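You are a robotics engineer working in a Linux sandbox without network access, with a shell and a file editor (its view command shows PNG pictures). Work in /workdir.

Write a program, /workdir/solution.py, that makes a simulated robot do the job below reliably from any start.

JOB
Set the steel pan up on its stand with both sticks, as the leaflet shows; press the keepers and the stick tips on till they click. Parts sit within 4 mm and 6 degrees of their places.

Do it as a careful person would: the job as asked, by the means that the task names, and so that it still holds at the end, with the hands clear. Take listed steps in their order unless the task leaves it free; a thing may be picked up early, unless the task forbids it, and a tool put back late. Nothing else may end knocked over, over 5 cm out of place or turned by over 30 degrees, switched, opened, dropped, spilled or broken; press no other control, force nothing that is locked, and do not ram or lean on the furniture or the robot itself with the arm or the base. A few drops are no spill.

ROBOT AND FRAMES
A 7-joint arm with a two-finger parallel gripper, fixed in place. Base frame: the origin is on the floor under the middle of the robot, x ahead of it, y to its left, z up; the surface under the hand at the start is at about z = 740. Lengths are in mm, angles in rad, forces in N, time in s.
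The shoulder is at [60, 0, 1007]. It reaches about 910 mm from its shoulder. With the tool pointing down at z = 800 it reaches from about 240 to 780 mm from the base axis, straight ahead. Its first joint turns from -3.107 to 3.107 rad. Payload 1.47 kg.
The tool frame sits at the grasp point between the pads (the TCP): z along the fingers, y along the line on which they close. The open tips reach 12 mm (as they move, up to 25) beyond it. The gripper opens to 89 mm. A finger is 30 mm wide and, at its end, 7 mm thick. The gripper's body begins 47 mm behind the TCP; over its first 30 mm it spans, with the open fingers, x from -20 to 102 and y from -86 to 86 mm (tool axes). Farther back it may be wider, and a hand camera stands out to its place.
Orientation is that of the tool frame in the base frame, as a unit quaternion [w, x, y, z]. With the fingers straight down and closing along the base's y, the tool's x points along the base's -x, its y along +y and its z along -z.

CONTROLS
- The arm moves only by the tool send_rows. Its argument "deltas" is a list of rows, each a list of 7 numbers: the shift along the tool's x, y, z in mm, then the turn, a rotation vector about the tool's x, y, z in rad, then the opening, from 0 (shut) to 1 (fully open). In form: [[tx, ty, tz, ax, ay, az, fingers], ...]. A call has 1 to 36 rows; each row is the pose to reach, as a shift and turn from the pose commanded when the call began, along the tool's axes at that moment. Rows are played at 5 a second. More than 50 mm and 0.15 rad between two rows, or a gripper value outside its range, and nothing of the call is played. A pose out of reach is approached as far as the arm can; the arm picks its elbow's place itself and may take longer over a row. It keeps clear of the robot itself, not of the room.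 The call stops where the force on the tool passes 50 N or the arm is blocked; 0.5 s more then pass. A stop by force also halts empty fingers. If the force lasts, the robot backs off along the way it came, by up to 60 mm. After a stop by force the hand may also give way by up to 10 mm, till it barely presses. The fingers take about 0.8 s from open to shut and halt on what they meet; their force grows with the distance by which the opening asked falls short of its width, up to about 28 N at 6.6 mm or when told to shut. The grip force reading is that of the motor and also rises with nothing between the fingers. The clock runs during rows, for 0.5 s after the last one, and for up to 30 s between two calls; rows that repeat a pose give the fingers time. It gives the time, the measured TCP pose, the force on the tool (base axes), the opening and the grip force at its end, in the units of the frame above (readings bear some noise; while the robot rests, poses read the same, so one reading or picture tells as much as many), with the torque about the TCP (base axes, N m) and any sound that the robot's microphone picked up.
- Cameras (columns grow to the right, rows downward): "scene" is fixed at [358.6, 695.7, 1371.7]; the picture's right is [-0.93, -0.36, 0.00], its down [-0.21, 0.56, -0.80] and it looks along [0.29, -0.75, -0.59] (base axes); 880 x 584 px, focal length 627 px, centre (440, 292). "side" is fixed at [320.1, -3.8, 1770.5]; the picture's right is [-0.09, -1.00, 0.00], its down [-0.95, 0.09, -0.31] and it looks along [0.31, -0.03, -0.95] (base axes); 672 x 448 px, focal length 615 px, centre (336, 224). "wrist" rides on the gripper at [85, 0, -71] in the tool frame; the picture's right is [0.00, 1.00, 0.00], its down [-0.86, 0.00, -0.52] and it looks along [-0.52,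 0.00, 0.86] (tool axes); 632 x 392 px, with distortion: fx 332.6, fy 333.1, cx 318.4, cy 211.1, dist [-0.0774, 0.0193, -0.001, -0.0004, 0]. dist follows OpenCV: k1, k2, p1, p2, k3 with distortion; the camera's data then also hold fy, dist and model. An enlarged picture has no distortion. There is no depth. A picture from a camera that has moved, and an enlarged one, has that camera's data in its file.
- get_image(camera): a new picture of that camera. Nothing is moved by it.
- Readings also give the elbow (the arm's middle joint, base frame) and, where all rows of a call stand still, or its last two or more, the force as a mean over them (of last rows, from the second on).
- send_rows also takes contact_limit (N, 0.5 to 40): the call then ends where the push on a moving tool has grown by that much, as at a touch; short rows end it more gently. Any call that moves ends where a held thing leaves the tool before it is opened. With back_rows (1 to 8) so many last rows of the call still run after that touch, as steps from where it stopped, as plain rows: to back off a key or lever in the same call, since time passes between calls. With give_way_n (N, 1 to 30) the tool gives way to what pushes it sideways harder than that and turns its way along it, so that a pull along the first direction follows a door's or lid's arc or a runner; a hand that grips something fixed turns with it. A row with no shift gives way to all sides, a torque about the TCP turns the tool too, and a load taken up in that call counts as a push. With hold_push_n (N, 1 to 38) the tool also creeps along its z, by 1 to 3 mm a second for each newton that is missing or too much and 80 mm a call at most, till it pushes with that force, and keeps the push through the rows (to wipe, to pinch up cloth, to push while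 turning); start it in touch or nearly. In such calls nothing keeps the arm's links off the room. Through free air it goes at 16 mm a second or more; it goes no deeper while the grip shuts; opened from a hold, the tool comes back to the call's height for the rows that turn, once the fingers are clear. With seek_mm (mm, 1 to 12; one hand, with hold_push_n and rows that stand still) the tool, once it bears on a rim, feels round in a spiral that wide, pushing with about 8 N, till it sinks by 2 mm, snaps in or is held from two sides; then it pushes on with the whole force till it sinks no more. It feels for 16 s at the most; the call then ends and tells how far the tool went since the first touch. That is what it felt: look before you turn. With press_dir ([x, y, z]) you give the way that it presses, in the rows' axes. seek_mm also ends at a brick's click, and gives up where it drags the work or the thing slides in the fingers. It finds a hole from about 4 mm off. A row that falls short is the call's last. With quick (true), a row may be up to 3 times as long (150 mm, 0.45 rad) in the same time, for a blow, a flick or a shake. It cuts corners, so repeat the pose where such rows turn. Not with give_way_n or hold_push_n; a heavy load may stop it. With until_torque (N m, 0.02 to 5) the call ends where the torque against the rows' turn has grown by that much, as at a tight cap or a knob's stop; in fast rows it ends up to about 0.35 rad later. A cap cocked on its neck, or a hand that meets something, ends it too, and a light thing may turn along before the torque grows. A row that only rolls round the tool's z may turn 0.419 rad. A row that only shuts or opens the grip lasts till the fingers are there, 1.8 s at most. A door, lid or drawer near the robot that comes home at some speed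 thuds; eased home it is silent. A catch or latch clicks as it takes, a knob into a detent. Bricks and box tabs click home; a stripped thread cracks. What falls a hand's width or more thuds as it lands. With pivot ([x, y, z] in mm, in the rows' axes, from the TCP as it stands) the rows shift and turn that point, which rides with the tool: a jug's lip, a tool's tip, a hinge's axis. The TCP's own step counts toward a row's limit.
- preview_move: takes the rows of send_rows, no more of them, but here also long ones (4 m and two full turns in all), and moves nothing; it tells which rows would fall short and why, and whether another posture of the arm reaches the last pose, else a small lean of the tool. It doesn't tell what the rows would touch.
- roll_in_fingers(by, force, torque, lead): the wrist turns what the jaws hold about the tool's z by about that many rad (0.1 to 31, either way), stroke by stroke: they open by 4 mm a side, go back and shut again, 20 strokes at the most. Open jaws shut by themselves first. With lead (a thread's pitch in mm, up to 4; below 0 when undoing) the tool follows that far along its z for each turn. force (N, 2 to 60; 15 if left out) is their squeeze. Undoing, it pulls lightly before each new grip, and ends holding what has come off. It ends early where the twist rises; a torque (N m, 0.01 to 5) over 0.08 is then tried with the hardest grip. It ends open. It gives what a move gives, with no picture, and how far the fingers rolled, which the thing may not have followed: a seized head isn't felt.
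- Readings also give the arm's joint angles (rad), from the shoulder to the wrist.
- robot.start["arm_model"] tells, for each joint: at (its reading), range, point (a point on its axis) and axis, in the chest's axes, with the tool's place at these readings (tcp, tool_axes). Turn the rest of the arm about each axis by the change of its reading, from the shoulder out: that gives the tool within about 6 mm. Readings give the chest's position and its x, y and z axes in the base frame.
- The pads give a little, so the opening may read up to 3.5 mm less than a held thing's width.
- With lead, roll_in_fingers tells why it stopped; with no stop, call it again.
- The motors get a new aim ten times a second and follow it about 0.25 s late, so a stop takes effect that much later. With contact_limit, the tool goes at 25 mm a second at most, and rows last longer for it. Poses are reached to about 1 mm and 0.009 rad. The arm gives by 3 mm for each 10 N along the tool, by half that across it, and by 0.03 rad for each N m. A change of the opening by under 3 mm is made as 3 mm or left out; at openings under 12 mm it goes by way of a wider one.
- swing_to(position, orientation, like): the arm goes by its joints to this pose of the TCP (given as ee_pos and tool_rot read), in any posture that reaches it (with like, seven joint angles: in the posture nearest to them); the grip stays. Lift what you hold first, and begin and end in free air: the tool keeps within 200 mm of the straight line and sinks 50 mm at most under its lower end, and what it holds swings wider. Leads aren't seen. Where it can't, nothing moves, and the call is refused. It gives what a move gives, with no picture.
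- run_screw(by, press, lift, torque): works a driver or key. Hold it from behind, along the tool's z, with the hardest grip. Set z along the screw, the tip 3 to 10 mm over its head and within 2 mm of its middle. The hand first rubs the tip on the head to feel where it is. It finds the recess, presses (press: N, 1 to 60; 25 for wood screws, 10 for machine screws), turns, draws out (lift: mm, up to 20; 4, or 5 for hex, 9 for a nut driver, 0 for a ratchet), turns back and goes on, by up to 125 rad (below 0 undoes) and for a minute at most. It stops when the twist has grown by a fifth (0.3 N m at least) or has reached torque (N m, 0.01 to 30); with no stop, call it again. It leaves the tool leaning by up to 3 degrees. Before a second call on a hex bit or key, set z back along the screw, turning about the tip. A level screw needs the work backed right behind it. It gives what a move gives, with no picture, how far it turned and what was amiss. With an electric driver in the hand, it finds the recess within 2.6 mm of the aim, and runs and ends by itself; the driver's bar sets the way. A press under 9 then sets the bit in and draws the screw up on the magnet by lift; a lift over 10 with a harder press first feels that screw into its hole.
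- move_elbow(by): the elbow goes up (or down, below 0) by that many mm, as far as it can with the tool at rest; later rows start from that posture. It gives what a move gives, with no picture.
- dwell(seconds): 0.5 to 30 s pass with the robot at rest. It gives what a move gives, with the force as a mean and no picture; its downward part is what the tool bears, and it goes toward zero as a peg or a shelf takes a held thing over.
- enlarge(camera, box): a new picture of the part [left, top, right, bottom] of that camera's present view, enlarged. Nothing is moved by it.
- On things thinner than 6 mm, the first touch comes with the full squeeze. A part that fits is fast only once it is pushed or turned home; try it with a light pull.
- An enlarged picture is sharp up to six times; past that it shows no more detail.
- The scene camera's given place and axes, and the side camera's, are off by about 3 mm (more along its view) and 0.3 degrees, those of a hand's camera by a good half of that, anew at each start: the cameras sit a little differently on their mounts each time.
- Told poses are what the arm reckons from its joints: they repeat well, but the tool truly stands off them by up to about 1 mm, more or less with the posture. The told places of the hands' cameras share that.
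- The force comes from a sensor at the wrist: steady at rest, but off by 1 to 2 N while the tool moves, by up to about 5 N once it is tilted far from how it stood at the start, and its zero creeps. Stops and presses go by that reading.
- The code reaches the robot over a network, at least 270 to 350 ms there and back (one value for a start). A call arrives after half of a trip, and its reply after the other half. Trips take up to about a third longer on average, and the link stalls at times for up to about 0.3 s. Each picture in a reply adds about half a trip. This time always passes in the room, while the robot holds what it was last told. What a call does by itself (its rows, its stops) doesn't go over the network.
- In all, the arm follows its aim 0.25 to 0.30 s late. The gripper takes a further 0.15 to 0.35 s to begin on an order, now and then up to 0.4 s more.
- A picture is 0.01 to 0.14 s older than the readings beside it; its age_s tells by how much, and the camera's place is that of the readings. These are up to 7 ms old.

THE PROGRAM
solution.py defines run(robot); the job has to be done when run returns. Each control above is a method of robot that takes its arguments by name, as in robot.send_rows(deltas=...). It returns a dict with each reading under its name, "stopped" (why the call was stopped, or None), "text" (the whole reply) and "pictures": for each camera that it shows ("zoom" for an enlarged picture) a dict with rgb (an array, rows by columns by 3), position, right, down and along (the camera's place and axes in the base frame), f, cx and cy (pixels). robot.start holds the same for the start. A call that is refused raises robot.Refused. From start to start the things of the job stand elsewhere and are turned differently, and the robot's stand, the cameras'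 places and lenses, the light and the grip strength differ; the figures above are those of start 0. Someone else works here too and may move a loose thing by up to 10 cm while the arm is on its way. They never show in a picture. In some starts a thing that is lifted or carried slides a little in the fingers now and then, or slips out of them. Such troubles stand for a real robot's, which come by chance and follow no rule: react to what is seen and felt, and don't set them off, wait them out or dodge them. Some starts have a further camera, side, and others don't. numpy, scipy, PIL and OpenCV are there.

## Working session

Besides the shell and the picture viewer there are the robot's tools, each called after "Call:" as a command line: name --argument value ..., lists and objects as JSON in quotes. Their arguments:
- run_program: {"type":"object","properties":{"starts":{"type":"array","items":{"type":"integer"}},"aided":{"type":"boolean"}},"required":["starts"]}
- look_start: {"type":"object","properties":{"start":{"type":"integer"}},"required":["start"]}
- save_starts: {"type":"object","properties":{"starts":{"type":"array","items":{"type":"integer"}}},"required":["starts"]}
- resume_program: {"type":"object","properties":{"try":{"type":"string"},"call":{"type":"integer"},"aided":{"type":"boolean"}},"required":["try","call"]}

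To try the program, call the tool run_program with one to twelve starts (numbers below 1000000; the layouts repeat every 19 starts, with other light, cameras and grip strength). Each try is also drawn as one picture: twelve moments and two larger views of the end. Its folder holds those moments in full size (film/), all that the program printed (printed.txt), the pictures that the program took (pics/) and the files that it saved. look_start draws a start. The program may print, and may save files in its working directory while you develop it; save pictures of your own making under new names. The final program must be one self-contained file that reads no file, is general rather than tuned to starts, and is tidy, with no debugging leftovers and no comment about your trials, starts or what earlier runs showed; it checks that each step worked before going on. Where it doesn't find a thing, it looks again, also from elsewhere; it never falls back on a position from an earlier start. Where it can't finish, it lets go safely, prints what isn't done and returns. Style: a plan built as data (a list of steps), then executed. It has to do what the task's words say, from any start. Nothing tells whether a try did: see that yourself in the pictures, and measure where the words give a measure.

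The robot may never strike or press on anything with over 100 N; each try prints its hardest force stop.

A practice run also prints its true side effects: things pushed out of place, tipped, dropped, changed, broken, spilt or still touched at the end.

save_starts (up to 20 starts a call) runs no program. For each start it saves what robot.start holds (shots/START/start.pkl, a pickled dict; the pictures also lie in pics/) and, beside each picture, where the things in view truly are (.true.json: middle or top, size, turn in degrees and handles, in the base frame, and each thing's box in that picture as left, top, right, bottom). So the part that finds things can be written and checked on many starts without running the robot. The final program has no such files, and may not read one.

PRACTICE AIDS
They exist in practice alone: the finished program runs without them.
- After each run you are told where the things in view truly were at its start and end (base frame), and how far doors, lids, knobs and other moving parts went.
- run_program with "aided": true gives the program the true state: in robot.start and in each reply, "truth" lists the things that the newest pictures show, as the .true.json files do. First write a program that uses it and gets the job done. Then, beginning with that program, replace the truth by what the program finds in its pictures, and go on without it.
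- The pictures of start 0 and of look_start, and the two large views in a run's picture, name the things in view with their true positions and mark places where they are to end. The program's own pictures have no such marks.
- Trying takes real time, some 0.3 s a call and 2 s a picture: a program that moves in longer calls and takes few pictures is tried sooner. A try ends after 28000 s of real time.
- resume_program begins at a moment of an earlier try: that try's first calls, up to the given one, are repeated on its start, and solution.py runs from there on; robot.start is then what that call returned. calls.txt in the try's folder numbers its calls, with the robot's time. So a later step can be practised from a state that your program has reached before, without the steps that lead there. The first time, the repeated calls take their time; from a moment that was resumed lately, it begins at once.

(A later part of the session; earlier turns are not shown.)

```bash
cd /workdir; cat src/60_paths.py src/65_moves.py
```

```text
# ---------------------------------------------------------------- keeping clear and within reach

LIFT, HOVER, DRAW = 30.0, 10.0, 70.0


def wrist_of(T):
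    """Where the forearm ends for this pose of the tool."""
    axis = T[:3, 2]
    point = T[:3, 3] - 247 * axis
    out = point - SHOULDER - (point - SHOULDER) @ axis * axis
    return point - 76 * out / np.linalg.norm(out)


def wrist_joints(T):
    """About how the wrist's joints stand with the elbow up: the forearm's twist, the bend and the hand's roll."""
    axis, wrist = T[:3, 2], wrist_of(T) - SHOULDER
    for _ in range(2):
        length, outward = np.linalg.norm(wrist), unit(wrist * [1, 1, 0])
        pitch = np.arcsin(wrist[2] / length) - np.arccos(min(1, (length ** 2 + 34700) / (702 * length))) - 0.223
        forearm = np.cos(pitch) * outward + np.sin(pitch) * UP
        out = unit(forearm - forearm @ axis * axis)
        wrist = T[:3, 3] - 247 * axis - 76 * out - SHOULDER
    under = np.sin(pitch) * outward - np.cos(pitch) * UP
    return (np.arccos(np.clip(unit(axis - forearm @ axis * forearm) @ under, -1, 1)),
            np.arccos(np.clip(forearm @ axis, -1, 1)), np.arccos(np.clip(out @ T[:3, 0], -1, 1)))


def cramp(T):
    """How much a pose strains the wrist's joints; from 1 on it is too much."""
    forearm, bend, roll = wrist_joints(T)
    flip = max(0, forearm - 0.5) * (0.45 - bend) / 0.2
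    return max(0, flip, (forearm - 1.4) / 0.6, (0.25 - bend) / 0.25, (roll - 2.4) / 0.4) + roll / 50


def overreach(T):
    """By how much a pose is too far from the robot, or too near to it."""
    arm = wrist_of(T) - SHOULDER
    inward = max(0.0, -unit(arm[:2]) @ T[:2, 2])
    return max(0.0, np.linalg.norm(arm) + 40 * inward - 643, 280 - np.linalg.norm(T[:2, 3]))


def bearing(T):
    return np.arctan2(*(wrist_of(T) - SHOULDER)[1::-1])


def pulled_in(T, by):
    return shift(-by * np.cos(bearing(T)), -by * np.sin(bearing(T))) @ T


def unwound(A, B, pivot):
    """Poses from A to B along which the pivot goes straight and the hand rolls the way that its last joint can."""
    head, goal = [bearing(T) + wrap(np.arctan2(T[0, 1], -T[1, 1]) - bearing(T)) for T in (A, B)]
    return [turned(shift(*apply(B, pivot) * s - apply(A, pivot) * s) @ A,
                   turn(z=head + (goal - head) * s) @ between(turn(z=-head) @ A, turn(z=-goal) @ B, s), pivot)
            for s in np.linspace(0, 1, 2 + int(2 * abs(goal - head)))[1:]]


def ways(A, B, pivot):
    """Ways from A to B: out towards the robot, across on a slope or at some height, and in again."""
    low, top = sorted((A[2, 3], B[2, 3]))
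    for pulls in (*product((0, 70, 140, 210), (0, 70)), (0, 140), (140, 140), (-30, 0), (0, -30)):
        first, last = [pulled_in(T, by) for T, by in zip((A, B), pulls)]
        for first in (first, turned(first, B, pivot)) if pulls[0] else (first,):
            yield [A, *unwound(A, first, pivot), *unwound(first, last, pivot), B]
            for height in (low, *(top + np.array([0, 20, 45, 70, 100, 135, 175, 220]))):
                over = [shift(z=height - T[2, 3]) @ T for T in (first, last)]
                out, back = [max(pair, key=lambda T: T[2, 3]) for pair in zip((first, last), over)]
                yield [A, *unwound(A, out, pivot), over[0], *unwound(*over, pivot), back, B]


class Room:
    """Tells how clear of the things around it the hand is, with a load (shape, pose in the tool) if it has one."""

    def __init__(self, points, table, opening, load=None):
        self.points, self.table = points, table
        boxes = [(s.at, s) for s in (*fingers(opening, True).solids, *knuckles(opening), *HAND_BODY)]
        boxes += [(load[1] @ s.at, s) for s in load[0].solids] if load else []
        self.frames = np.array([inv(T @ shift(*(s.low + s.high) / 2)) for T, s in boxes])
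        self.halves = np.array([(s.high - s.low) / 2 for _, s in boxes])
        self.pivot = apply(load[1], load[0].middle) if load else np.zeros(3)
        self.tips = fingers(opening).points
        self.bulk = np.concatenate([s.points for s in (*knuckles(opening), *HAND_BODY)]
                                   + ([apply(load[1], load[0].points)] if load else []))
        corners = np.concatenate([apply(T @ inv(s.at), s.points) for T, s in boxes])
        self.low, self.high = corners.min(0) - 30, corners.max(0) + 30

    def gap(self, T):
        """The least distance to anything, up to 30 mm; below 0 where they would meet."""
        local = apply(inv(T), self.points)
        local = local[((local > self.low) & (local < self.high)).all(1)]
        beyond = np.abs(self.frames[:, :3, :3] @ local.T + self.frames[:, :3, 3:]) - self.halves[..., None]
        gaps = np.linalg.norm(np.maximum(beyond, 0), axis=1) + np.minimum(beyond.max(1), 0)
        wrist = wrist_of(T)
        forearm = SHOULDER + 120 * UP - wrist
        high = self.points[self.points[:, 2] > wrist[2] - 130] - wrist
        along = np.clip(high @ forearm / (forearm @ forearm), 0, 1)
        return min(gaps.min(initial=30), np.linalg.norm(high - along[:, None] * forearm, axis=1).min(initial=82) - 52,
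                   apply(T, self.bulk)[:, 2].min() - self.table)

    def strain(self, T):
        """How bad a pose is to work in; infinite if it can't be used."""
        if T[2, 2] > -0.45 or abs(T[2, 1]) > 0.65 or apply(T, self.tips)[:, 2].min() < self.table - 1.5:
            return np.inf
        over, joints = overreach(T), cramp(T)
        gap = self.gap(T) if over < 6 and joints < 1 else -np.inf
        if gap < -1.5:
            return np.inf
        return 0.2 * max(0, 14 - gap) ** 2 + 100 * (gap < 0.5) + 25 * over + 100 * joints + 100 * abs(T[2, 1])

    def visit(self, T, rise, backs=(0,)):
        """The strain of reaching in to a pose and rising from it, after drawing back by one of backs."""
        strain = self.strain(T)
        if np.isfinite(strain):
            strain += min(back + self.strain(shift(z=rise) @ T @ shift(z=-back)) for back in backs)
            strain += max(0, 5 - self.gap(T @ shift(z=-30))) ** 2
        return strain

    def way_up(self, T, rise):
        """The poses that lift a load clear; where something is over it, they draw it out from there first."""
        def risk(way):
            gap = min(self.gap(pose) for pose in divide(way, 6))
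            return 100 * max(0, 3 - gap) + 25 * overreach(way[-1]) + np.linalg.norm((way[1] - way[0])[:3, 3])

        first = shift(z=6) @ T
        outs = [first @ shift(z=-back) for back in (0, DRAW / 2, DRAW)]
        outs += [shift(by * np.cos(a), by * np.sin(a)) @ first for by in (25, 55) for a in np.arange(8) * np.pi / 4]
        return min(([first, out, shift(z=rise - 6) @ out] for out in outs), key=risk)

    def route(self, A, B, clearance=None):
        """The best way from A to B that keeps clear; given a map of clearance, it keeps low over the open table."""
        def price(way):
            points = np.array([apply(T, self.pivot) for T in way])
            along, toll = np.linspace(points[:-1], points[1:], 12), np.zeros((12, len(way) - 1))
            if clearance is not None:
                toll += 0.015 * (along[..., 2] - points[:, 2].min())
                toll += np.maximum(60 - clearance[cells_of(along)], 0) ** 2 / 900
            return np.linalg.norm(np.diff(points, axis=0), axis=1) @ (1 + toll.mean(0))

        ends = [(T[:3, 3], self.gap(T) - 1.5, overreach(T) + 1) for T in (A, B)]
        best, chosen = 8000.0, None
        for way in sorted(ways(A, B, self.pivot), key=price):
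            cost = price(way)
            for T in divide(way, 18, 0.15) if cost < best else ():
                wanted = min(25, *[gap + 0.15 * np.linalg.norm(T[:3, 3] - at) for at, gap, _ in ends])
                gap = self.gap(T)
                cost += 0.3 * max(0, wanted - gap) ** 2 + 8000 * (gap < min(wanted, 3))
                cost += 300 * max(0, overreach(T) - max(over for _, _, over in ends)) + 1000 * max(0, cramp(T) - 1)
                if cost >= best:
                    break
            if cost < best:
                best, chosen = cost, way
        if chosen is None:
            raise Trouble("there is no clear way")
        return [T for before, T in zip(chosen, chosen[1:]) if not np.allclose(before, T)] or [B]


# ---------------------------------------------------------------- choosing how to take a part

SLACKS = ((18, 0), (9, 30), (5, 70))     # how much wider than a part the fingers open, and at what cost


@dataclass(eq=False)
class Move:
    """The next move of a part: to its seat, or else to a rest from which it can be taken better."""
    cost: float
    part: Thing
    grip: Grip
    opening: float = 0.0         # of the fingers on their way to it
    skew: Skew = SQUARE
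    start_turn: np.ndarray = None    # the part's own turns that suit the grip at the two ends
    end_turn: np.ndarray = None
    rest: np.ndarray = None

    @property
    def tool(self):
        return self.skew.of(self.part.pose @ self.grip.pose)


class Planner:
    """Finds the move that leaves the hand most room; a failed grip is the less likely to be chosen again."""

    def __init__(self, scene):
        self.scene = scene
        self.tried = []
        self.blanks = 0              # how often it has found no move at all

    def rooms(self, *skip):
        """A function that gives the room of the empty hand by its opening."""
        points = self.scene.obstacles(*skip)
        return cache(lambda opening: Room(points, self.scene.table, opening))

    def strains(self, kind, poses, slack, rise, skip):
        """For a part at each pose and each grip: the least strain over the part's turns, and which turn gives it."""
        room = self.rooms(*skip)
        table = np.array([[[room(grip.width + slack).visit(pose @ spin @ grip.pose, rise + kind.sag)
                            for spin in kind.turns] for grip in kind.grips] for pose in poses])
        return table.min(2), table.argmin(2)

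    def rests(self, part):
        """Poses in which a part could be laid on the bare table: a few roomy spots for each way and direction."""
        kind, spots = part.kind, GRID[::6, ::6].reshape(-1, 2)
        clearance = self.scene.clearance(self.scene.obstacles(part))
        remote = np.abs(np.linalg.norm(spots, axis=1) - 520) / 6 + np.linalg.norm(spots - part.middle[:2], axis=1) / 20
        for rest, angle in product(kind.rests, range(0, 360, 30)):
            if angle and abs(rest[2, 2]) > 0.9 and len(kind.turns) > 2:
                continue
            pose = turn(z=angle * DEG) @ kind.resting(rest)
            room = clearance[cells_of(spots[:, None] + apply(pose, kind.shape.skin[0][::3])[:, :2])].min(1)
            cost = np.where(room > 20, remote - np.minimum(room, 70), np.inf)
            for _ in range(3):
                if np.isfinite(cost.min()):
                    spot = spots[cost.argmin()]
                    yield shift(*spot, self.scene.table + 1) @ pose
                    cost[np.linalg.norm(spots - spot, axis=1) < 130] = np.inf

    def takes(self, part, skews):
        """For each grip, the best way to take the part by it."""
        kind, room, moves = part.kind, self.rooms(part), []
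        points = apply(part.pose, kind.shape.skin[0])
        for grip in kind.grips:
            best = Move(np.inf, part, grip)
            laden = Room(room(0).points, self.scene.table, grip.width, (kind.shape, inv(grip.pose)))
            for spin, skew in product(kind.turns, skews):
                tool, width = skew.of(part.pose @ spin @ grip.pose), grip.width
                if skew != SQUARE:
                    x, y, z = np.abs(apply(inv(tool), points)).T
                    width = round(2 * y[(x < 17) & (z < 27)].max(initial=width / 2))
                for slack, cost in SLACKS if width < FULL_OPENING - 18 else ():
                    cost += grip.cost + skew.cost + 60 * self.tried[:-1].count(grip)
                    if cost < best.cost:
                        cost += room(width + slack).visit(tool, LIFT + kind.sag, (0, DRAW))
                    if cost < best.cost and (skew == SQUARE or laden.gap(tool) > -3):
                        best = Move(cost, part, grip, width + slack, skew, spin)
            moves.append(best)
        return moves

    def next_move(self, part, home, depth, skip):
        """The best move for a part that is to end at home; skip are things that the hand may come close to there."""
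        kind, takes = part.kind, self.takes(part, [SQUARE])
        best = min(takes, key=lambda take: take.cost)
        if best.cost > best.grip.cost + 130 and not part.racked:
            takes = self.takes(part, kind.skews)
        here = np.array([take.cost for take in takes])
        (there,), (turns,) = self.strains(kind, [home], 8, depth + HOVER, [part, *skip])
        total = here + there + [0 if take.skew == SQUARE else np.inf for take in takes]
        g = total.argmin()
        direct = replace(takes[g], cost=total[g], end_turn=kind.turns[turns[g]])
        rests = list(self.rests(part)) if direct.cost > 520 and np.isfinite(here.min()) else []
        if not rests:
            return direct
        costs, turns = self.strains(kind, rests, 18, LIFT, [part])
        taking = costs + [grip.cost for grip in kind.grips]
        aslant = [np.isclose(rest[2, 2], ASLANT[2, 2]) for rest in rests]
        onward = np.where(aslant, 100, (taking + there).min(1))
        onward = np.minimum(onward, (taking + (costs + onward[:, None]).min(0)).min(1) + 200)
        middles = np.array([apply(rest, kind.shape.middle) for rest in rests])
        onward += np.linalg.norm(middles - part.middle, axis=1) / 10 + 3 * (middles[:, 2] - self.scene.table)
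        total = here + costs + onward[:, None] + 200
        r, g = np.unravel_index(total.argmin(), total.shape)
        by_rest = replace(takes[g], cost=total[r, g], end_turn=kind.turns[turns[r, g]], rest=rests[r])
        return min(direct, by_rest, key=lambda move: move.cost)
```

```bash
cd /workdir; cat src/70_job.py
```

```text
# ---------------------------------------------------------------- the job

@dataclass(eq=False)
class Step:
    """One part to be let down into, over or onto its place."""
    name: str
    kind: Kind
    seat: np.ndarray             # where it ends, on the plinth
    depth: float                 # how far it goes in
    hosts: tuple = ()            # the seats of the parts whose tops it goes on
    slack: float = 4.0           # how far short of its seat it may be let go
    clicks: bool = False
    from_front: float = 0.0      # how far it is slid in level, between its hosts


SIDES = ("right", "left")
PLAN = [
    *[Step(f"{side} fork post", POST_KIND, T, 32) for side, T in zip(SIDES, SOCKETS)],
    Step("brace", BRACE_KIND, shift(z=52), 134, tuple(SOCKETS)),
    Step("pan", PAN_KIND, shift(z=20 + SLOT_FLOOR + 3.5 - PIN_HEIGHT), 26, tuple(SOCKETS), slack=12, from_front=135),
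    *[Step(f"{side} keeper", KEEPER_KIND, T @ shift(z=POST_HEIGHT - 11.5), 11.5, (T,), slack=5, clicks=True)
      for side, T in zip(SIDES, SOCKETS)],
    *[Step(f"{side} stick", STICK_KIND, T, 30) for side, T in zip(SIDES, HOLDERS)],
    *[Step(f"{side} stick tip", TIP_KIND, T @ shift(z=STICK_HEIGHT - 16.3), 16.3, (T,), slack=7.5, clicks=True)
      for side, T in zip(SIDES, HOLDERS)],
]
ATTEMPTS = 14
SURVEY = [shift(570, y, 1080) @ hand(0, 28 * DEG) for y in (-280, 0, 280)]
SECOND_SURVEY = [shift(x, y, 1050) @ hand(np.arctan2(y, x), tilt * DEG)
                 for x, y, tilt in ((380, 330, 20), (640, 200, 35), (400, 0, 20), (640, -200, 35), (380, -330, 20))]
PARK = pulled_in(SURVEY[1], 80)
NUDGES = [(0, 0), (0, 0), (2, 0), (-2, 0), (0, 2), (0, -2)]
PLINTH_SPREAD = (1.5, 1.5, 0.5, 0.002, 0.002, 0.008)


class DeadEnd(Trouble):
    """A trouble that trying again won't mend."""


class Worker:
    """Carries out the steps."""

    def __init__(self, robot):
        self.arm = Arm(robot)
        self.scene = Scene(self.arm)
        self.stale = True        # whether the table has to be looked over before the next move
        self.move = None         # the move under way, while its part is in the hand
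        self.grasp = None        # the part's pose in the tool frame when it was taken or last slid
        self.hold = None         # the same as last seen
        self.origin = None       # where it was taken from

    # ---- moving

    def room(self, opening, *skip):
        part = self.move and self.move.part
        return Room(self.scene.obstacles(part, *skip), self.scene.table, opening, part and (part.kind.shape, self.hold))

    def holding(self):
        return self.arm.width > (self.arm.opening + 0.45 if self.move.part.kind.soft else self.move.grip.width * 0.6)

    def mind_part(self):
        """Make sure that the part, if there is one, is still in the fingers."""
        if self.move and not self.holding():
            part, self.move = self.move.part, None
            self.scene.things.remove(part)
            raise Trouble(f"the {part.kind.name} has left the fingers")

    def go(self, *poses, **options):
        stopped = self.arm.move(*poses, **options)
        self.mind_part()
        if stopped:
            raise Trouble(stopped)

    def unwind(self, room):
        """Bring the arm back to its usual posture, high over the table."""
        arm, high = self.arm, shift(z=0.8 * self.move.part.kind.shape.size if self.move else 0) @ PARK
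        if arm.move(*room.route(arm.aim, high), step=25):
            arm.move(shift(z=max(0, high[2, 3] - arm.aim[2, 3])) @ arm.aim)
        if arm.pose[2, 3] > high[2, 3] - 80:
            arm.swing(high)
        self.mind_part()

    def travel(self, goal, opening=None):
        """Go to a pose by a clear way. Fingers that are to close do so first, those that are to open only there."""
        arm = self.arm
        opening = arm.opening if opening is None else opening
        if opening < arm.opening:
            arm.grip(opening)
        room = self.room(arm.width)
        if arm.wrist_flipped or arm.elbow_aside and not self.move:
            self.unwind(room)
        way = room.route(arm.aim, goal, self.scene.clearance(room.points) if self.move else None)
        self.go(*way, step=25 if self.move else 40)
        if opening > arm.opening:
            arm.grip(opening)

    # ---- looking

    def begin(self):
        """Go to where the survey starts, and calibrate the camera there."""
        arm, scene = self.arm, self.scene
        arm.swing(pulled_in(SURVEY[0 if arm.pose[1, 3] < 0 else -1], 80))
        views = [scene.look()]
        arm.grip(25)
        scene.calibrate([*views, scene.look()])

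    def look_around(self, kind):
        """Survey the table, and again from other places unless the things of this kind all stand ready."""
        scene, views = self.scene, []
        for poses in (SURVEY, SECOND_SURVEY):
            for pose in poses if poses[0][1, 3] * self.arm.aim[1, 3] > 0 else poses[::-1]:
                self.travel(pose, FULL_OPENING)
                views.append(scene.look())
            if not scene.find_plinth(views):
                continue
            scene.survey(views)
            for other in filter(scene.missing, COUNTS):
                for centre in patches(scene, other, views):
                    if scene.missing(other) and self.inspect(other, centre):
                        scene.map_clutter(views)
            in_order = not scene.missing(kind) and all(part.pose[2, 2] > 0.9 for part in scene.loose(kind))
            if in_order or poses is SECOND_SURVEY and scene.loose(kind):
                self.stale = False
                return
        raise DeadEnd(f"the {kind.name} or the plinth is nowhere to be seen")

    def inspect(self, kind, centre):
        """Look at a place closely from several sides, and add the thing of this kind that lies there, if any."""
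        scene, room, options, views = self.scene, self.room(FULL_OPENING), [], []
        across = np.cross(unit(centre * [1, 1, 0]), UP)
        around = centre + 8 * np.array(list(product((-1, 0, 1), (-1, 0, 1), (0, 1))))
        distances = 0.65 * kind.shape.size + np.array([135, 190, 260])
        for head, tilt, distance in product(range(0, 360, 30), (0, 20, 40), distances):
            tool = turn(*across * tilt * DEG) @ hand(head * DEG)
            along = (tool @ scene.mount)[:3, 2]
            tool = shift(*centre - distance * along) @ tool @ shift(*-scene.mount[:3, 3])
            if along[2] < -0.6 and room.gap(tool) > 15:
                cost = room.strain(tool) + distance / 4 + 300 * scene.hidden(around, tool @ scene.mount)
                options.append((cost, along, tool))
        for _ in range(4):
            costs = [cost + sum(200 * np.exp(-8 * np.sum((along - view.pose[:3, 2]) ** 2)) for view in views)
                     for cost, along, _ in options]
            if np.isfinite(min(costs, default=np.inf)):
                self.travel(options[np.argmin(costs)][2], FULL_OPENING)
                views.append(scene.look())
        thing = views and identify(scene, kind, centre, views)
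        if thing:
            scene.things.append(thing)
        return thing

    def hosts(self, step):
        return [t for seat in step.hosts for t in self.scene.mounted() if np.allclose(t.seat, seat)]

    def sight_part(self, view):
        """Find how the part sits in the fingers: it may have slid down, and then hang askew from its very top."""
        scene, part, pads = self.scene, self.move.part, view.tool @ shift(z=15)
        swing = np.clip(part.kind.shape.size / 4000, 0.015, 0.04)
        held = (1, 0.6, 1, 0.012, swing, 0.012)
        part.pose = view.tool @ self.grasp
        _, support, merit = scene.fit(part, [view], held, 8, pads)
        straight, askew = (0.6, 0.6, 5, 0.012, 1.5 * swing, 0.012), (2, 2, 5, 0.06, 0.08, 0.03)
        guesses = [(slide, 0, straight) for slide in np.arange(4, part.kind.sag + 1, 10)]
        if support < 0.6:
            guesses += [(part.kind.sag - 6, skew, askew) for skew in (-0.25, -0.1, 0.1, 0.25)]
        best, slid = 5 + 1.2 * max(merit, 0), None
        level = shift(*pads[:3, 3]) @ turn(z=np.arctan2(-pads[0, 1], pads[1, 1]))
        for slide, skew, spread in guesses:
            part.pose = level @ turn(x=skew) @ shift(z=-slide) @ inv(level) @ view.tool @ self.grasp
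            pose, support, merit = scene.fit(part, [view], spread, 20, level)
            if merit > best and support > 0.7:
                best, slid = merit, inv(view.tool) @ pose
        self.grasp = self.grasp if slid is None else slid
        part.pose = view.tool @ self.grasp
        scene.locate(part, [view], held, 8, pads)
        self.hold = inv(view.tool) @ part.pose

    def sight_plinth(self, view):
        """Bring the plinth's pose up to date; false only if it ought to show well in this view and doesn't."""
        scene, plinth = self.scene, self.scene.plinth
        return (view.inside(view.project(apply(plinth.pose, PLINTH.skin[0]))).mean() < 0.2
                or scene.locate(plinth, [view], PLINTH_SPREAD, 5)
                or scene.fit(plinth, [view], PLINTH_SPREAD, 5)[2] > -12)

    def sight_place(self, step, view):
        """Find the part's poses at the mouth of its place and at home."""
        scene, drifts = self.scene, []
        if not self.sight_plinth(view):
            raise Trouble("the plinth is not where it was")
        for host in self.hosts(step):
            host.pose = scene.seated(host, host.seat)
            scene.locate(host, [view], (0.4, 0.4, 0.5, 0.01, 0.01, 0.015), 4)
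            top = [0, 0, host.kind.shape.size]
            drifts.append(apply(inv(scene.plinth.pose) @ host.pose, top) - apply(host.seat, top))
        drift = np.mean(drifts, 0) if drifts else np.zeros(3)
        skew = (drifts[0][1] - drifts[-1][1]) / 224 if drifts else 0.0
        mouth = scene.plinth.pose @ shift(*drift[:2], step.depth) @ step.seat @ turn(z=skew)
        return mouth, scene.plinth.pose @ step.seat

    def sits(self, step, part):
        """Whether a part is in its place, as far as is known; one that clicks home may still stand proud."""
        miss = untwist(inv(self.scene.seated(part, step.seat)) @ part.pose)
        return (np.linalg.norm(miss[:2]) < 5 and abs(miss[2]) < (step.slack if step.clicks else 4)
                and np.linalg.norm(miss[3:5]) < (15 if step.clicks else 6) * DEG)

    def check(self, step, part):
        """Make sure that the part sits in its place, looking again from elsewhere if need be; returns the part."""
        scene = self.scene
        for back in (0, 50):
            if back:
                self.arm.move(pulled_in(shift(z=back) @ self.arm.aim, 25))
            view = scene.look()
            self.sight_plinth(view)
            part.pose = scene.seated(part, step.seat)
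            if scene.locate(part, [view], (2, 2, 3, 0.012, 0.012, 0.02), 9, least=0.75) and self.sits(step, part):
                return part
        scene.things.remove(part)
        part = self.inspect(step.kind, part.middle)
        if not part or not self.sits(step, part):
            raise Trouble(f"the {step.name} doesn't sit in its place")
        return part

    # ---- handling

    def reach(self, move):
        """Bring the open fingers round the part, looking at it twice on the way."""
        arm, part, room = self.arm, move.part, self.room(move.opening)
        near = 48 if part.racked or part.kind is PAN_KIND else 28
        above = max(move.tool @ shift(z=-near - 45), shift(z=45) @ move.tool @ shift(z=-near),
                    key=lambda T: min(room.gap(T), 4))
        self.travel(pulled_in(above, 2 * overreach(above)), move.opening)
        for back, reach in ((near, 8), (0, 4)):
            spread, frame = (STANDING_LOOSE, None) if part.racked else (LYING_FLAT, shift(*part.middle))
            if not self.scene.locate(part, [self.scene.look()], spread, reach, frame):
                self.scene.things.remove(part)
                raise Trouble(f"the {part.kind.name} is not where it was")
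            if back:
                self.go(move.tool @ shift(z=-back), step=15)
        if arm.move(move.tool @ shift(z=2 - near), move.tool, step=3, contact_limit=4):
            if np.linalg.norm((arm.pose - move.tool)[:3, 3]) > 4:
                raise Trouble(f"the fingers don't get to the {part.kind.name}")
            arm.move(shift(z=1) @ arm.aim)

    def pick(self, move):
        """Take the part and lift it; a soft one is held gently, so that it stays round."""
        arm, part, grip = self.arm, move.part, move.grip
        part.pose = part.pose @ move.start_turn
        self.reach(move)
        gently = part.kind.soft and move.skew == SQUARE
        arm.grip(grip.width - 2.5 if gently else 0)
        for _ in range(4):
            if gently and not arm.opening + 0.45 < arm.width < grip.width + 1:
                arm.grip(arm.opening)
        self.grasp = self.hold = shift(z=move.skew.back) @ inv(grip.pose)
        self.move, self.origin = move, move.tool @ self.hold
        if not self.holding() or arm.width > (grip.width + 2 if move.skew == SQUARE else move.opening - 3):
            self.move = None
            raise Trouble(f"the fingers closed to {arm.width} mm on the {part.kind.name}")
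        rise = LIFT + part.kind.sag
        way = [shift(z=rise) @ arm.aim] if part.racked else self.room(arm.width).way_up(arm.aim, rise)
        self.go(*way, step=6)

    def line_up(self, step):
        """Bring the part over its place, looking at both; returns the tool's poses at the mouth and at home."""
        for _ in range(5):
            view = self.scene.look()
            self.sight_part(view)
            mouth, home = [T @ self.move.end_turn @ inv(self.hold) for T in self.sight_place(step, view)]
            goal, points = shift(z=HOVER) @ mouth, apply(self.hold, step.kind.shape.points)
            if (np.abs(apply(goal, points) - apply(self.arm.aim, points)).max(0) < [1, 1, 3]).all():
                break
            if self.room(self.arm.width).gap(goal) < -6:
                raise Trouble(f"the {step.kind.name} sits too crooked in the fingers")
            self.go(shift(z=max(0, goal[2, 3] - self.arm.aim[2, 3])) @ self.arm.aim, goal, step=3)
        return mouth, home

    def lower(self, mouth, home, limit):
        """Let the part down till it bears on something; returns how far short of home that is."""
        inside = between(mouth, home, 6 / (mouth[2, 3] - home[2, 3]))
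        rows = divide([self.arm.aim, shift(z=HOVER - 2) @ mouth, inside], 1.7)
        rows += divide([inside, shift(z=4) @ home], 40) + divide([shift(z=4) @ home, shift(z=-4 - limit) @ home], 1.5)
        self.arm.play(rows, contact_limit=limit)
        self.mind_part()
        return self.arm.pose[2, 3] - home[2, 3]

    def push_on(self, home):
        """Grip a soft part hard now that it has met its place, and push it on; returns whether it went."""
        arm, touch, gentle = self.arm, self.arm.pose[2, 3], self.arm.opening
        arm.grip(0)
        arm.move(pulled_in(shift(z=-16) @ home, 2.5), step=2, contact_limit=15)
        self.mind_part()
        if arm.clicked or arm.pose[2, 3] < max(touch - 3.5, (home @ self.hold @ self.move.grip.pose)[2, 3] + 5):
            return True
        self.go(shift(z=touch + 1 - arm.aim[2, 3]) @ arm.aim)
        arm.grip(gentle)
        return False

    def insert(self, step):
        """Carry the part to its place and let it in, trying a little to each side if it catches."""
        for front in (step.from_front, 0) if step.from_front else (0,):
            over = self.scene.plinth.pose @ shift(0, -front, step.depth + HOVER + step.kind.sag)
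            self.travel(over @ step.seat @ self.move.end_turn @ inv(self.hold))
        self.arm.clicked = False
        for number, nudge in enumerate(NUDGES):
            mouth, home = [shift(*nudge) @ T for T in self.line_up(step)]
            short = self.lower(mouth, home, 4 if step.kind.soft else 14 if number else 8)
            if short < step.depth + 3 and self.push_on(home) if step.kind.soft else short < step.slack:
                return
            self.go(shift(z=HOVER) @ mouth, step=4)
            self.grasp = inv(self.move.grip.pose)
        raise Trouble(f"the {step.name} doesn't go in")

    def set_down(self, pose):
        """Let the part down till it stands at this pose, on the table or in the rack."""
        self.travel(shift(z=LIFT + self.move.part.kind.sag) @ pose @ inv(self.hold))
        for nudge in NUDGES:
            self.sight_part(self.scene.look())
            home = shift(*nudge) @ pose @ inv(self.hold)
            self.go(shift(z=LIFT) @ home, step=4)
            self.arm.move(shift(z=-10) @ home, step=2, contact_limit=4)
            if self.arm.pose[2, 3] < home[2, 3] + 8 or nudge is NUDGES[-1]:
                return
            self.go(shift(z=LIFT) @ home, step=4)

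    def let_go(self):
        """Open the fingers a little and draw them back."""
        arm = self.arm
        if self.move:
            self.move.part.pose, self.move = arm.pose @ self.hold, None
        arm.grip(min(FULL_OPENING, arm.width + 8))
        arm.move(arm.aim @ shift(z=-60), step=8, contact_limit=8)

    def press(self, step, part):
        """Push the part home with the shut fingertips, harder each time till it clicks."""
        arm, room = self.arm, self.room(0, part)
        top = apply(part.pose, [0, 0, part.kind.shape.points[:, 2].max() + tip_depth(0)])
        touch = min((shift(*top) @ hand(a * DEG) for a in range(0, 360, 15)), key=room.strain)
        self.travel(shift(z=15) @ touch, 0)
        for force in (20, 40, 40):
            # the arm gives outward under the push, so the push slants inward
            arm.move(shift(z=3) @ touch, pulled_in(shift(z=-force - 8) @ touch, 0.12 * (force + 8)),
                     step=2, contact_limit=force)
            self.go(shift(z=6) @ touch, step=4)
            if arm.clicked:
                break
        self.go(shift(z=60) @ touch, step=10)
        if not arm.clicked:
            raise Trouble(f"the {step.name} doesn't click")

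    # ---- the steps

    def choose(self, step, planner):
        """The best next move of any part that would do; one that has fallen over comes first."""
        scene = self.scene
        home, skip = scene.plinth.pose @ step.seat, self.hosts(step) if step.from_front else []
        moves = [planner.next_move(part, home, step.depth, skip) for part in scene.loose(step.kind)]
        move = min(moves, key=lambda m: m.cost + 1000 * m.part.pose[2, 2]
                   + np.linalg.norm(m.part.middle - home[:3, 3]) / 20)
        if not np.isfinite(move.cost):
            scene.things.remove(move.part)
            planner.blanks += 1
            raise (Trouble if planner.blanks < 3 else DeadEnd)(f"the {step.kind.name} can't be taken where it lies")
        planner.tried.append(move.grip)
        return move

    def perform(self, step, planner):
        """Bring a step on by one move; returns whether it is done."""
        scene = self.scene
        if self.stale or not scene.loose(step.kind):
            self.look_around(step.kind)
        part = next((part for part in scene.loose(step.kind) if self.sits(step, part)), None)
        if not part:
            move = self.choose(step, planner)
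            self.pick(move)
            if move.rest is not None:
                self.set_down(move.rest @ move.end_turn)
                self.let_go()
                scene.things.remove(move.part)
                self.stale = not self.inspect(step.kind, move.part.middle)
                return False
            self.insert(step)
            self.let_go()
            part = self.check(step, move.part)
        if step.clicks and not self.arm.clicked:
            self.press(step, part)
            part = self.check(step, part)
        part.seat = step.seat
        return True

    def put_back(self):
        """Set the part down where it was taken from or, failing that, on what is under it."""
        arm, part = self.arm, self.move.part
        try:
            arm.move(shift(z=LIFT + part.kind.sag) @ arm.aim, step=6, contact_limit=8)
            self.mind_part()
            self.set_down(self.origin)
        except Trouble as trouble:
            print(f"Putting it back: {trouble}")
            if self.move:
                arm.move(shift(z=self.scene.table - arm.aim[2, 3]) @ arm.aim, step=4, contact_limit=3)
        if self.move and part.kind.hollow:
            self.scene.things.remove(part)

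    def recover(self):
        """Get the hand free after a trouble."""
        self.stale = True
        if self.move:
            self.put_back()
        self.let_go()

    def achieve(self, step):
        """Work at a step till it is done or there is no more to try; returns which."""
        planner = Planner(self.scene)
        for _ in range(ATTEMPTS):
            try:
                if self.perform(step, planner):
                    return True
            except Trouble as trouble:
                print(f"{step.name}: {trouble}")
                if isinstance(trouble, DeadEnd):
                    return False
                self.recover()
        return False

    def park(self):
        try:
            self.travel(PARK, FULL_OPENING)
        except Trouble as trouble:
            print(f"The hand stays where it is: {trouble}")


def run(robot):
    worker = Worker(robot)
    worker.begin()
    left = list(PLAN)
    while left and worker.achieve(left[0]):
        left.pop(0)
    worker.park()
    print("Not done: " + ", ".join(step.name for step in left) if left else "Done.")
```

```bash
cd /workdir; cat dev.py | head -150; cat t_ident.py; cat /tmp/t2.py; cat dumps.py; ls runs/050_start221 | head -50
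```

```text
# ======== development hooks (not part of the final program)
import pickle, time, os
np.set_printoptions(precision=2, suppress=True, linewidth=220)
_L = open('log.txt', 'w')
def log(*a): print(*a, file=_L, flush=True)
_S = dict(n=0, calls=0, pic=None, w=None)
def _wrap(cls, name, fn):
    old = getattr(cls, name); setattr(cls, name, lambda *a, **k: fn(old, *a, **k))
def _note(old, s, r):
    old(s, r); o = r['stopped']
    known = ('time_s', 'ee_pos', 'tool_rot', 'contact_force', 'wrist_torque', 'gripper_width', 'grip_force', 'joint angles', 'elbow', 'chest', 'mean force', 'stopped in', 'joints allow')
    extra = [l for l in r['text'].split('\n') if l and not l.startswith(known)]
    log('  mv %.0fs' % r['time_s'], r['ee_pos'], 'F', r['contact_force'], 'M', r['wrist_torque'], 'w', r['gripper_width'], r['grip_force'], 'j', s.joints[[0, 2, 4, 5, 6]].round(1), (o or '').replace("the force on the tool changed by as much as was asked; the commanded pose now lies on the row's line, as far along as the tool got", 'touch')[:200], extra or '')
    _S['t'] = r['time_s']
_wrap(Arm, 'note', _note)
def _look(old, s):
    v = old(s); _S['n'] += 1; v.n = _S['n']; return v
_wrap(Scene, 'look', _look)
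def _overlay(view, things):
    im = np.clip(view.rgb[..., ::-1] * 1.3, 0, 255).astype(np.uint8)
    im = getattr(view, 'im', cv2.resize(im, None, fx=2, fy=2, interpolation=cv2.INTER_CUBIC)); view.im = im
    for shape, T, others in things:
        t = Trace(view, shape, T, 1, others)
        for p, a, w, pk, pl in zip(t.at, t.across, t.weight, t.peaks, t.places):
            d = np.array([-a[1], a[0]]) * w * 2.5; ok = (pk * (abs(pl) < 1.5)).max() > 0.3
            P = lambda q: tuple(int(v) for v in np.rint(((q + .5) * 2 - .5) * 16))
            cv2.line(im, P(p - d), P(p + d), (0, 255, 0) if ok else (255, 0, 255), 1, cv2.LINE_AA, 4)
    cv2.putText(im, str(view.n), (8, 30), 0, 1, (255, 255, 255), 2)
    cv2.imwrite('o%03d.jpg' % view.n, im, [1, 80])
def _fit(old, s, thing, views, *a, **k):
    p, sup, merit = old(s, thing, views, *a, **k); d = untwist(inv(thing.pose) @ p); _S['fit'] = (d, sup); _S['col'] = -1
    if _S.get('ident'): _S['hyp'].append((p, sup, merit)); return p, sup, merit
    for v in views: _overlay(v, [(thing.kind.shape, inv(v.pose) @ p, [(o.kind.shape, inv(v.pose) @ o.pose) for o in s.things if o is not thing])])
    return p, sup, merit
_wrap(Scene, 'fit', _fit)
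def _shows(old, *a, **k): _S['col'] = r = old(*a, **k); return r
_wrap(Scene, 'shows', _shows)
def _locate(old, s, thing, views, *a, **k):
    r = old(s, thing, views, *a, **k); d, sup = _S['fit']
    if len(views) < 3: log('  see', [v.n for v in views], thing.kind.name, 'OK' if r else 'NO', d[:3].round(1), (d[3:] / DEG).round(1), 'sup %.2f col %.2f' % (sup, _S['col']), 'at', thing.pose[:3, 3].round(1))
    return r
_wrap(Scene, 'locate', _locate)
def _say(name):
    def f(old, s, *a, **k):
        log(name.upper(), *[getattr(x, 'name', '') for x in a], 'cpu %.0f' % time.process_time())
        try: return old(s, *a, **k)
        except Trouble as t: log('  TROUBLE in', name, t); raise
    return f
for _n in ('perform', 'pick', 'insert', 'recover', 'press', 'check', 'look_around', 'set_down', 'inspect', 'unwind'):
    if hasattr(Worker, _n): _wrap(Worker, _n, _say(_n))
def _tool(T): return '%s tilt %.0f cam %+.1f j %s over %.0f' % (T[:3, 3].round(), np.arccos(-T[2, 2].clip(-1, 1)) / DEG, T[2, 0], np.round(wrist_joints(T), 1), overreach(T))
def _choose(old, s, step, pl):
    m = old(s, step, pl); T = m.skew.of(m.part.pose @ m.start_turn @ m.grip.pose)
    E = (s.scene.plinth.pose @ step.seat if m.rest is None else m.rest) @ m.end_turn @ m.grip.pose
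    log('  chose grip', step.kind.grips.index(m.grip), 'cost %.0f' % m.cost + (' SKEW %.0f %.0f %.0f' % (m.skew.yaw / DEG, m.skew.roll / DEG, m.skew.back) if m.skew != SQUARE else '') + ' open %.0f' % m.opening, _tool(T), '-> seat' if m.rest is None else '-> REST up %s' % m.rest[2, :3].round(), _tool(E)); return m
_wrap(Worker, 'choose', _choose)
def _route(old, s, A, B, *a):
    r = old(s, A, B, *a); log('  route', [T[:3, 3].round().astype(int).tolist() for T in r], 'gap %.0f' % min(s.gap(T) for T in divide([A, *r], 18))); return r
_wrap(Room, 'route', _route)

_KINDS = {k.name: k for k in (PLINTH_KIND, RACK_KIND, POST_KIND, BRACE_KIND, PAN_KIND, KEEPER_KIND, STICK_KIND, TIP_KIND)}
class _P(pickle.Pickler):
    def persistent_id(s, o):
        if isinstance(o, Kind): return o.name
        if o is Thing: return 'Thing'
        if o is Move: return 'Move'
        if o is Skew: return 'Skew'
        if isinstance(o, Grip): return next((k.name, k.grips.index(o)) for k in _KINDS.values() if o in k.grips)
        if o is _S['w'].arm.robot: return 'robot'
def _dump(w, tag):
    _S['w'] = w; n = _S['calls']
    with open('state%03d.pkl' % n, 'wb') as f: _P(f).dump(dict(w.__dict__, arm=None, scene=None, _scene=dict(w.scene.__dict__, arm=None), _opening=w.arm.opening))
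    log('STATE', n, tag)
def _load(robot, data):
    import io
    class U(pickle.Unpickler):
        def persistent_load(s, k): return robot if k == 'robot' else _KINDS[k[0]].grips[k[1]] if isinstance(k, tuple) else _KINDS.get(k) or globals()[k]
        def find_class(s, m, n): return globals()[n] if n in ('Thing', 'Move') else super().find_class(m, n)
    d = U(io.BytesIO(data)).load(); w = Worker(robot)
    w.scene.__dict__.update(d.pop('_scene'), arm=w.arm); w.arm.opening = d.pop('_opening'); w.__dict__.update(d, arm=w.arm, scene=w.scene)
    return w
class _Count:
    def __init__(s, r): s.r = r
    def __getattr__(s, n):
        a = getattr(s.r, n)
        if n in ('start', 'Refused') or not callable(a): return a
        def f(*x, **k): _S['calls'] += 1; return a(*x, **k)
        return f
_wrap(Arm, '__init__', lambda old, s, r: old(s, _Count(r)))
def _dumper(name):
    def f(old, s, *a, **k):
        try: _dump(s, name)
        except Exception as e: log('no dump', e)
        return old(s, *a, **k)
    return f
for _n in ('perform', 'insert', 'recover'):
    if hasattr(Worker, _n): _wrap(Worker, _n, _dumper(_n))

def _play(old, s, poses, **k):
    r = old(s, poses, **k)
    if not r: log('  err', untwist(inv(shift(*poses[-1][:3, 3])) @ s.pose @ inv(shift(*-poses[-1][:3, 3]) @ poses[-1]))[:3].round(1), (untwist(inv(poses[-1]) @ s.pose)[3:] / DEG).round(2))
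    return r
_wrap(Arm, 'play', _play)
def _lower(old, s, *a):
    r = old(s, *a); log('  SHORT %.1f' % r); return r
_wrap(Worker, 'lower', _lower)
def _push(old, s, home):
    r = old(s, home); log('  PUSHED', r, '%.1f' % (s.arm.pose - home)[2, 3]); return r
_wrap(Worker, 'push_on', _push)
def _pack(scene, views): return dict(things=[(t.kind.name, t.pose, t.seat) for t in scene.things], table=scene.table, ground=np.packbits(scene.ground),
    views=[dict(v.__dict__, rgb=cv2.imencode('.png', v.rgb.astype(np.uint8))[1], covers=None, im=None, labels=None) for v in views])
_identify, _patches = identify, patches
def identify(scene, kind, centre, views):
    pickle.dump(dict(_pack(scene, views), kind=kind.name, centre=centre), open('ident%03d.pkl' % views[0].n, 'wb'))
    _S['ident'], _S['hyp'] = True, []; t0 = time.process_time()
    t = _identify(scene, kind, centre, views); _S['ident'] = False
    log('  IDENT', [v.n for v in views], kind.name, 'near', centre.round(), '->', t and (t.middle.round(1), 'up', t.pose[2, :3].round(2), 'z axis', t.pose[:3, 2].round(2)), '%.1fs' % (time.process_time() - t0),
        ' '.join('%.2f/%.0f' % h[1:] for h in _S['hyp'][1::2]))
    if t:
        for v in views: _overlay(v, [(kind.shape, inv(v.pose) @ t.pose, [(o.kind.shape, inv(v.pose) @ o.pose) for o in scene.things])])
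    return t
def patches(scene, kind, views):
    pickle.dump(dict(_pack(scene, views), kind=kind.name), open('patch%03d_%s.pkl' % (views[-1].n, kind.name[-3:]), 'wb'))
    r = list(_patches(scene, kind, views)); log('  PATCHES', kind.name, [c.round().tolist() for c in r]); return r
def _sits(old, s, step, part):
    r = old(s, step, part); m = untwist(inv(s.scene.seated(part, step.seat)) @ part.pose)
    if np.linalg.norm(m[:3]) < 30: log('  SITS', step.name, r, m[:3].round(1), (m[3:] / DEG).round(1))
    return r
_wrap(Worker, 'sits', _sits)

def _sight(old, s, view):
    _S['ident'], _S['hyp'] = True, []; g = s.grasp
    old(s, view); _S['ident'] = False; p = s.move.part
    log('  HELD', view.n, p.kind.name, ' '.join('%.2f/%.0f' % h[1:] for h in _S['hyp'][:4]), 'SLID %s' % untwist(s.grasp @ inv(g)).round(2) if g is not s.grasp else '')
    _overlay(view, [(p.kind.shape, inv(view.pose) @ p.pose, [])])
_wrap(Worker, 'sight_part', _sight)

def _wayup(old, s, T, rise):
    r = old(s, T, rise)
    if np.linalg.norm((r[1] - r[0])[:3, 3]) > 1: log('  DRAWN', (r[1] - r[0])[:3, 3].round())
    return r
_wrap(Room, 'way_up', _wayup)
"""identify() on all recorded inspections, against the logged truth"""
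from dumps import *
import glob, re, os
FULL = os.environ.get('FULL')
from multiprocessing import Pool
def one(f):
    s, vs, k, c = load(f); L = open(f[:f.rindex('/')] + '/log.txt').read().split('\n')
    i = next(i for i, l in enumerate(L) if l.startswith('  IDENT [%d,' % vs[0].n) or l.startswith('  IDENT [%d]' % vs[0].n)); tr = next((eval(l[8:]) for l in L[i:i + 2] if l.startswith('  TRUTH [')), None)
    near = tr and min(tr, key=lambda x: np.linalg.norm(x[0] - c))
    if near and np.linalg.norm(near[0] - c) > 30 + k.shape.size / 2: near = 'none'
    if near == 'none' and not FULL or not near and '-> None' in L[i] and not FULL: return 'skip', False
    t = identify(s, k, c, vs)
    if not t: return '%s %s None truth %s' % (f[5:-4], k.name[-5:], near), near and near != 'none'
    _, sup, m = s.fit(t, vs, [.3] * 3 + [.003] * 3, 2); tilt = np.arccos(t.pose[2, 2].clip(-1, 1)) / DEG
    bad = near == 'none' or near and (np.linalg.norm(t.middle - near[0]) > 3 or abs(tilt - near[1]) > 5)
    return '%s %s %s t%.0f sup %.2f/%.0f col %.2f truth %s' % (f[5:-4], k.name[-5:], t.middle.round(), tilt, sup, m, s.shows(t, vs), near), bad or sup < .85
if __name__ == '__main__':
    fs = sorted(sum([glob.glob('runs/%s/ident*.pkl' % p) for p in sys.argv[1:]], [])); R = Pool(2).map(one, fs)
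    for r, bad in R: bad and print(r.replace('  ', ' '))
    print(len(R), 'dumps,', sum('None t' in r for r, _ in R), 'none')
import sys; sys.path.insert(0,'/workdir')
from dumps import *
import time
for f in sys.argv[1:]:
    s,vs,k,c=load('runs/046_start%s.pkl'%f); t=identify(s,k,c,vs)
    if not t: print(f,None); continue
    print(f,t.middle.round(),'up',t.pose[2,:3].round(2),'%.2f/%.0f'%s.fit(t,vs,[.3]*3+[.003]*3,2)[1:])
    if k is BRACE_KIND:
        s.things.append(t); t0=time.time(); m=Planner(s).next_move(t,s.plinth.pose@PLAN[2].seat,134,[])
        print('   grip',k.grips.index(m.grip),'cost %.0f'%m.cost,m.skew,m.opening,m.rest is not None and m.rest[2,:3].round(2),'%.0fs'%(time.time()-t0))
"""offline helpers: load the view dumps of a dev run"""
import pickle, sys, numpy as np, cv2
sys.dont_write_bytecode = True
import core as C
from core import *
np.set_printoptions(precision=2, suppress=True, linewidth=200)
K = {k.name: k for k in (PLINTH_KIND, RACK_KIND, POST_KIND, BRACE_KIND, PAN_KIND, KEEPER_KIND, STICK_KIND, TIP_KIND)}
def load(f):
    d = pickle.load(open(f, 'rb')); s = Scene(None); s.table = d['table']
    s.things = [Thing(K[n], p, seat) for n, p, seat in d['things']]
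    s.plinth = next((t for t in s.things if t.kind is PLINTH_KIND), None)
    s.ground = np.unpackbits(d['ground'])[:GRID.size // 2].reshape(GRID.shape[:2]) > 0
    vs = []
    for v in d['views']:
        o = View.__new__(View); o.__dict__.update({k: x for k, x in v.items() if k not in ('labels', 'im')})
        o.rgb = cv2.imdecode(v['rgb'], 1).astype(np.float32)
        o.covers = [(Shape(*fingers(o.opening).solids, knuckles(o.opening)[0]), inv(o.mount))]; vs.append(o)
    return s, vs, K[d['kind']], d.get('centre')
def crop(view, P, r, things=(), out=320, gain=1.3):
    c = view.project(P)[0]; px = r * view.focal[0] / np.linalg.norm(P - view.pose[:3, 3]); k = out / (2 * px)
    M = np.array([[k, 0, out / 2 - k * c[0]], [0, k, out / 2 - k * c[1]]])
    im = cv2.warpAffine(np.clip(view.rgb[..., ::-1] * gain, 0, 255).astype(np.uint8), M, (out, out), flags=cv2.INTER_CUBIC)
    for shape, pose in things:
        t = Trace(view, shape, inv(view.pose) @ pose, 1)
        for p, a, w, pk, pl in zip(t.at, t.across, t.weight, t.peaks, t.places):
            d = np.array([-a[1], a[0]]) * w * 3; ok = (pk * (abs(pl) < 1.5)).max() > 0.3
            Q = lambda q: tuple(int(v) for v in np.rint((M @ [*q, 1]) * 16))
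            cv2.line(im, Q(p - d), Q(p + d), (0, 255, 0) if ok else (255, 0, 255), 1, cv2.LINE_AA, 4)
    return im
def sheet(ims, name, cols=4):
    ims = ims + [np.zeros_like(ims[0])] * (-len(ims) % cols)
    cv2.imwrite(name, np.vstack([np.hstack(ims[i:i + cols]) for i in range(0, len(ims), cols)]))
def fit_dims(views, build, pose, p0, sig, psig=(1, 1, 1, .01, .01, .01)):
    """fit shape parameters and pose together"""
    p0 = np.array(p0, float); sig = np.r_[psig, sig]
    for rnd in range(4):
        def pts(x): return apply(pose @ twist(x[:6]), build(p0 + x[6:]).points)
        traces = [Trace(v, build(p0), inv(v.pose) @ pose, 3 if rnd == 0 else 1) for v in views]
        def off(x):
            P = pts(x); return np.concatenate([np.sum((t.view.project(P[t.ends[:, 0]] * (1 - t.share[:, None]) + P[t.ends[:, 1]] * t.share[:, None]) - t.at) * t.across, 1) for t in traces])
        J = np.array([off(d) / d.sum() for d in np.diag(sig * .02)]).T
        st, sup = solve(traces, J, np.zeros(len(sig)), sig, rnd == 0)
        pose = pose @ twist(st[:6]); p0 = p0 + st[6:]
    return pose, p0, (sup > .3).mean()
import io
def state(f):
    class U(pickle.Unpickler):
        def persistent_load(s, k): return None if k == 'robot' else K[k[0]].grips[min(k[1], len(K[k[0]].grips) - 1)] if isinstance(k, tuple) else K.get(k) or getattr(C, k)
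        def find_class(s, m, n): return getattr(C, n) if n in ('Thing', 'Move') else super().find_class(m, n)
    d = U(open(f, 'rb')).load(); w = Worker.__new__(Worker); w.__dict__.update(d); w.scene = Scene(None); w.scene.__dict__.update(d['_scene']); return w
def why(room, T):
    r = []
    if T[2, 2] > -0.45: r.append('tilt')
    if abs(T[2, 1]) > .65: r.append('roll')
    if apply(T, room.tips)[:, 2].min() < room.table - 1.5: r.append('table')
    if overreach(T) >= 6: r.append('far')
    if cramp(T) >= 1: r.append('cramp')
    return '+'.join(r) or 'g%.0f' % room.gap(T)
def tool(T): return '%s t%.0f j%s' % (T[:3, 3].round().astype(int), np.arccos(-T[2, 2].clip(-1, 1)) / DEG, np.round(wrist_joints(T), 1))
calls.txt
film
film.png
ident021.pkl
ident035.pkl
ident049.pkl
ident063.pkl
ident076.pkl
ident090.pkl
ident103.pkl
ident136.pkl
ident149.pkl
ident163.pkl
ident176.pkl
log.txt
o003.jpg
o004.jpg
o005.jpg
o006.jpg
o007.jpg
o008.jpg
o009.jpg
o010.jpg
o011.jpg
o012.jpg
o013.jpg
o014.jpg
o015.jpg
o016.jpg
o017.jpg
o018.jpg
o019.jpg
o020.jpg
o021.jpg
o022.jpg
o023.jpg
o024.jpg
o025.jpg
o026.jpg
o027.jpg
o028.jpg
o029.jpg
o030.jpg
o031.jpg
o032.jpg
o033.jpg
o034.jpg
o035.jpg
o036.jpg
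o037.jpg
```

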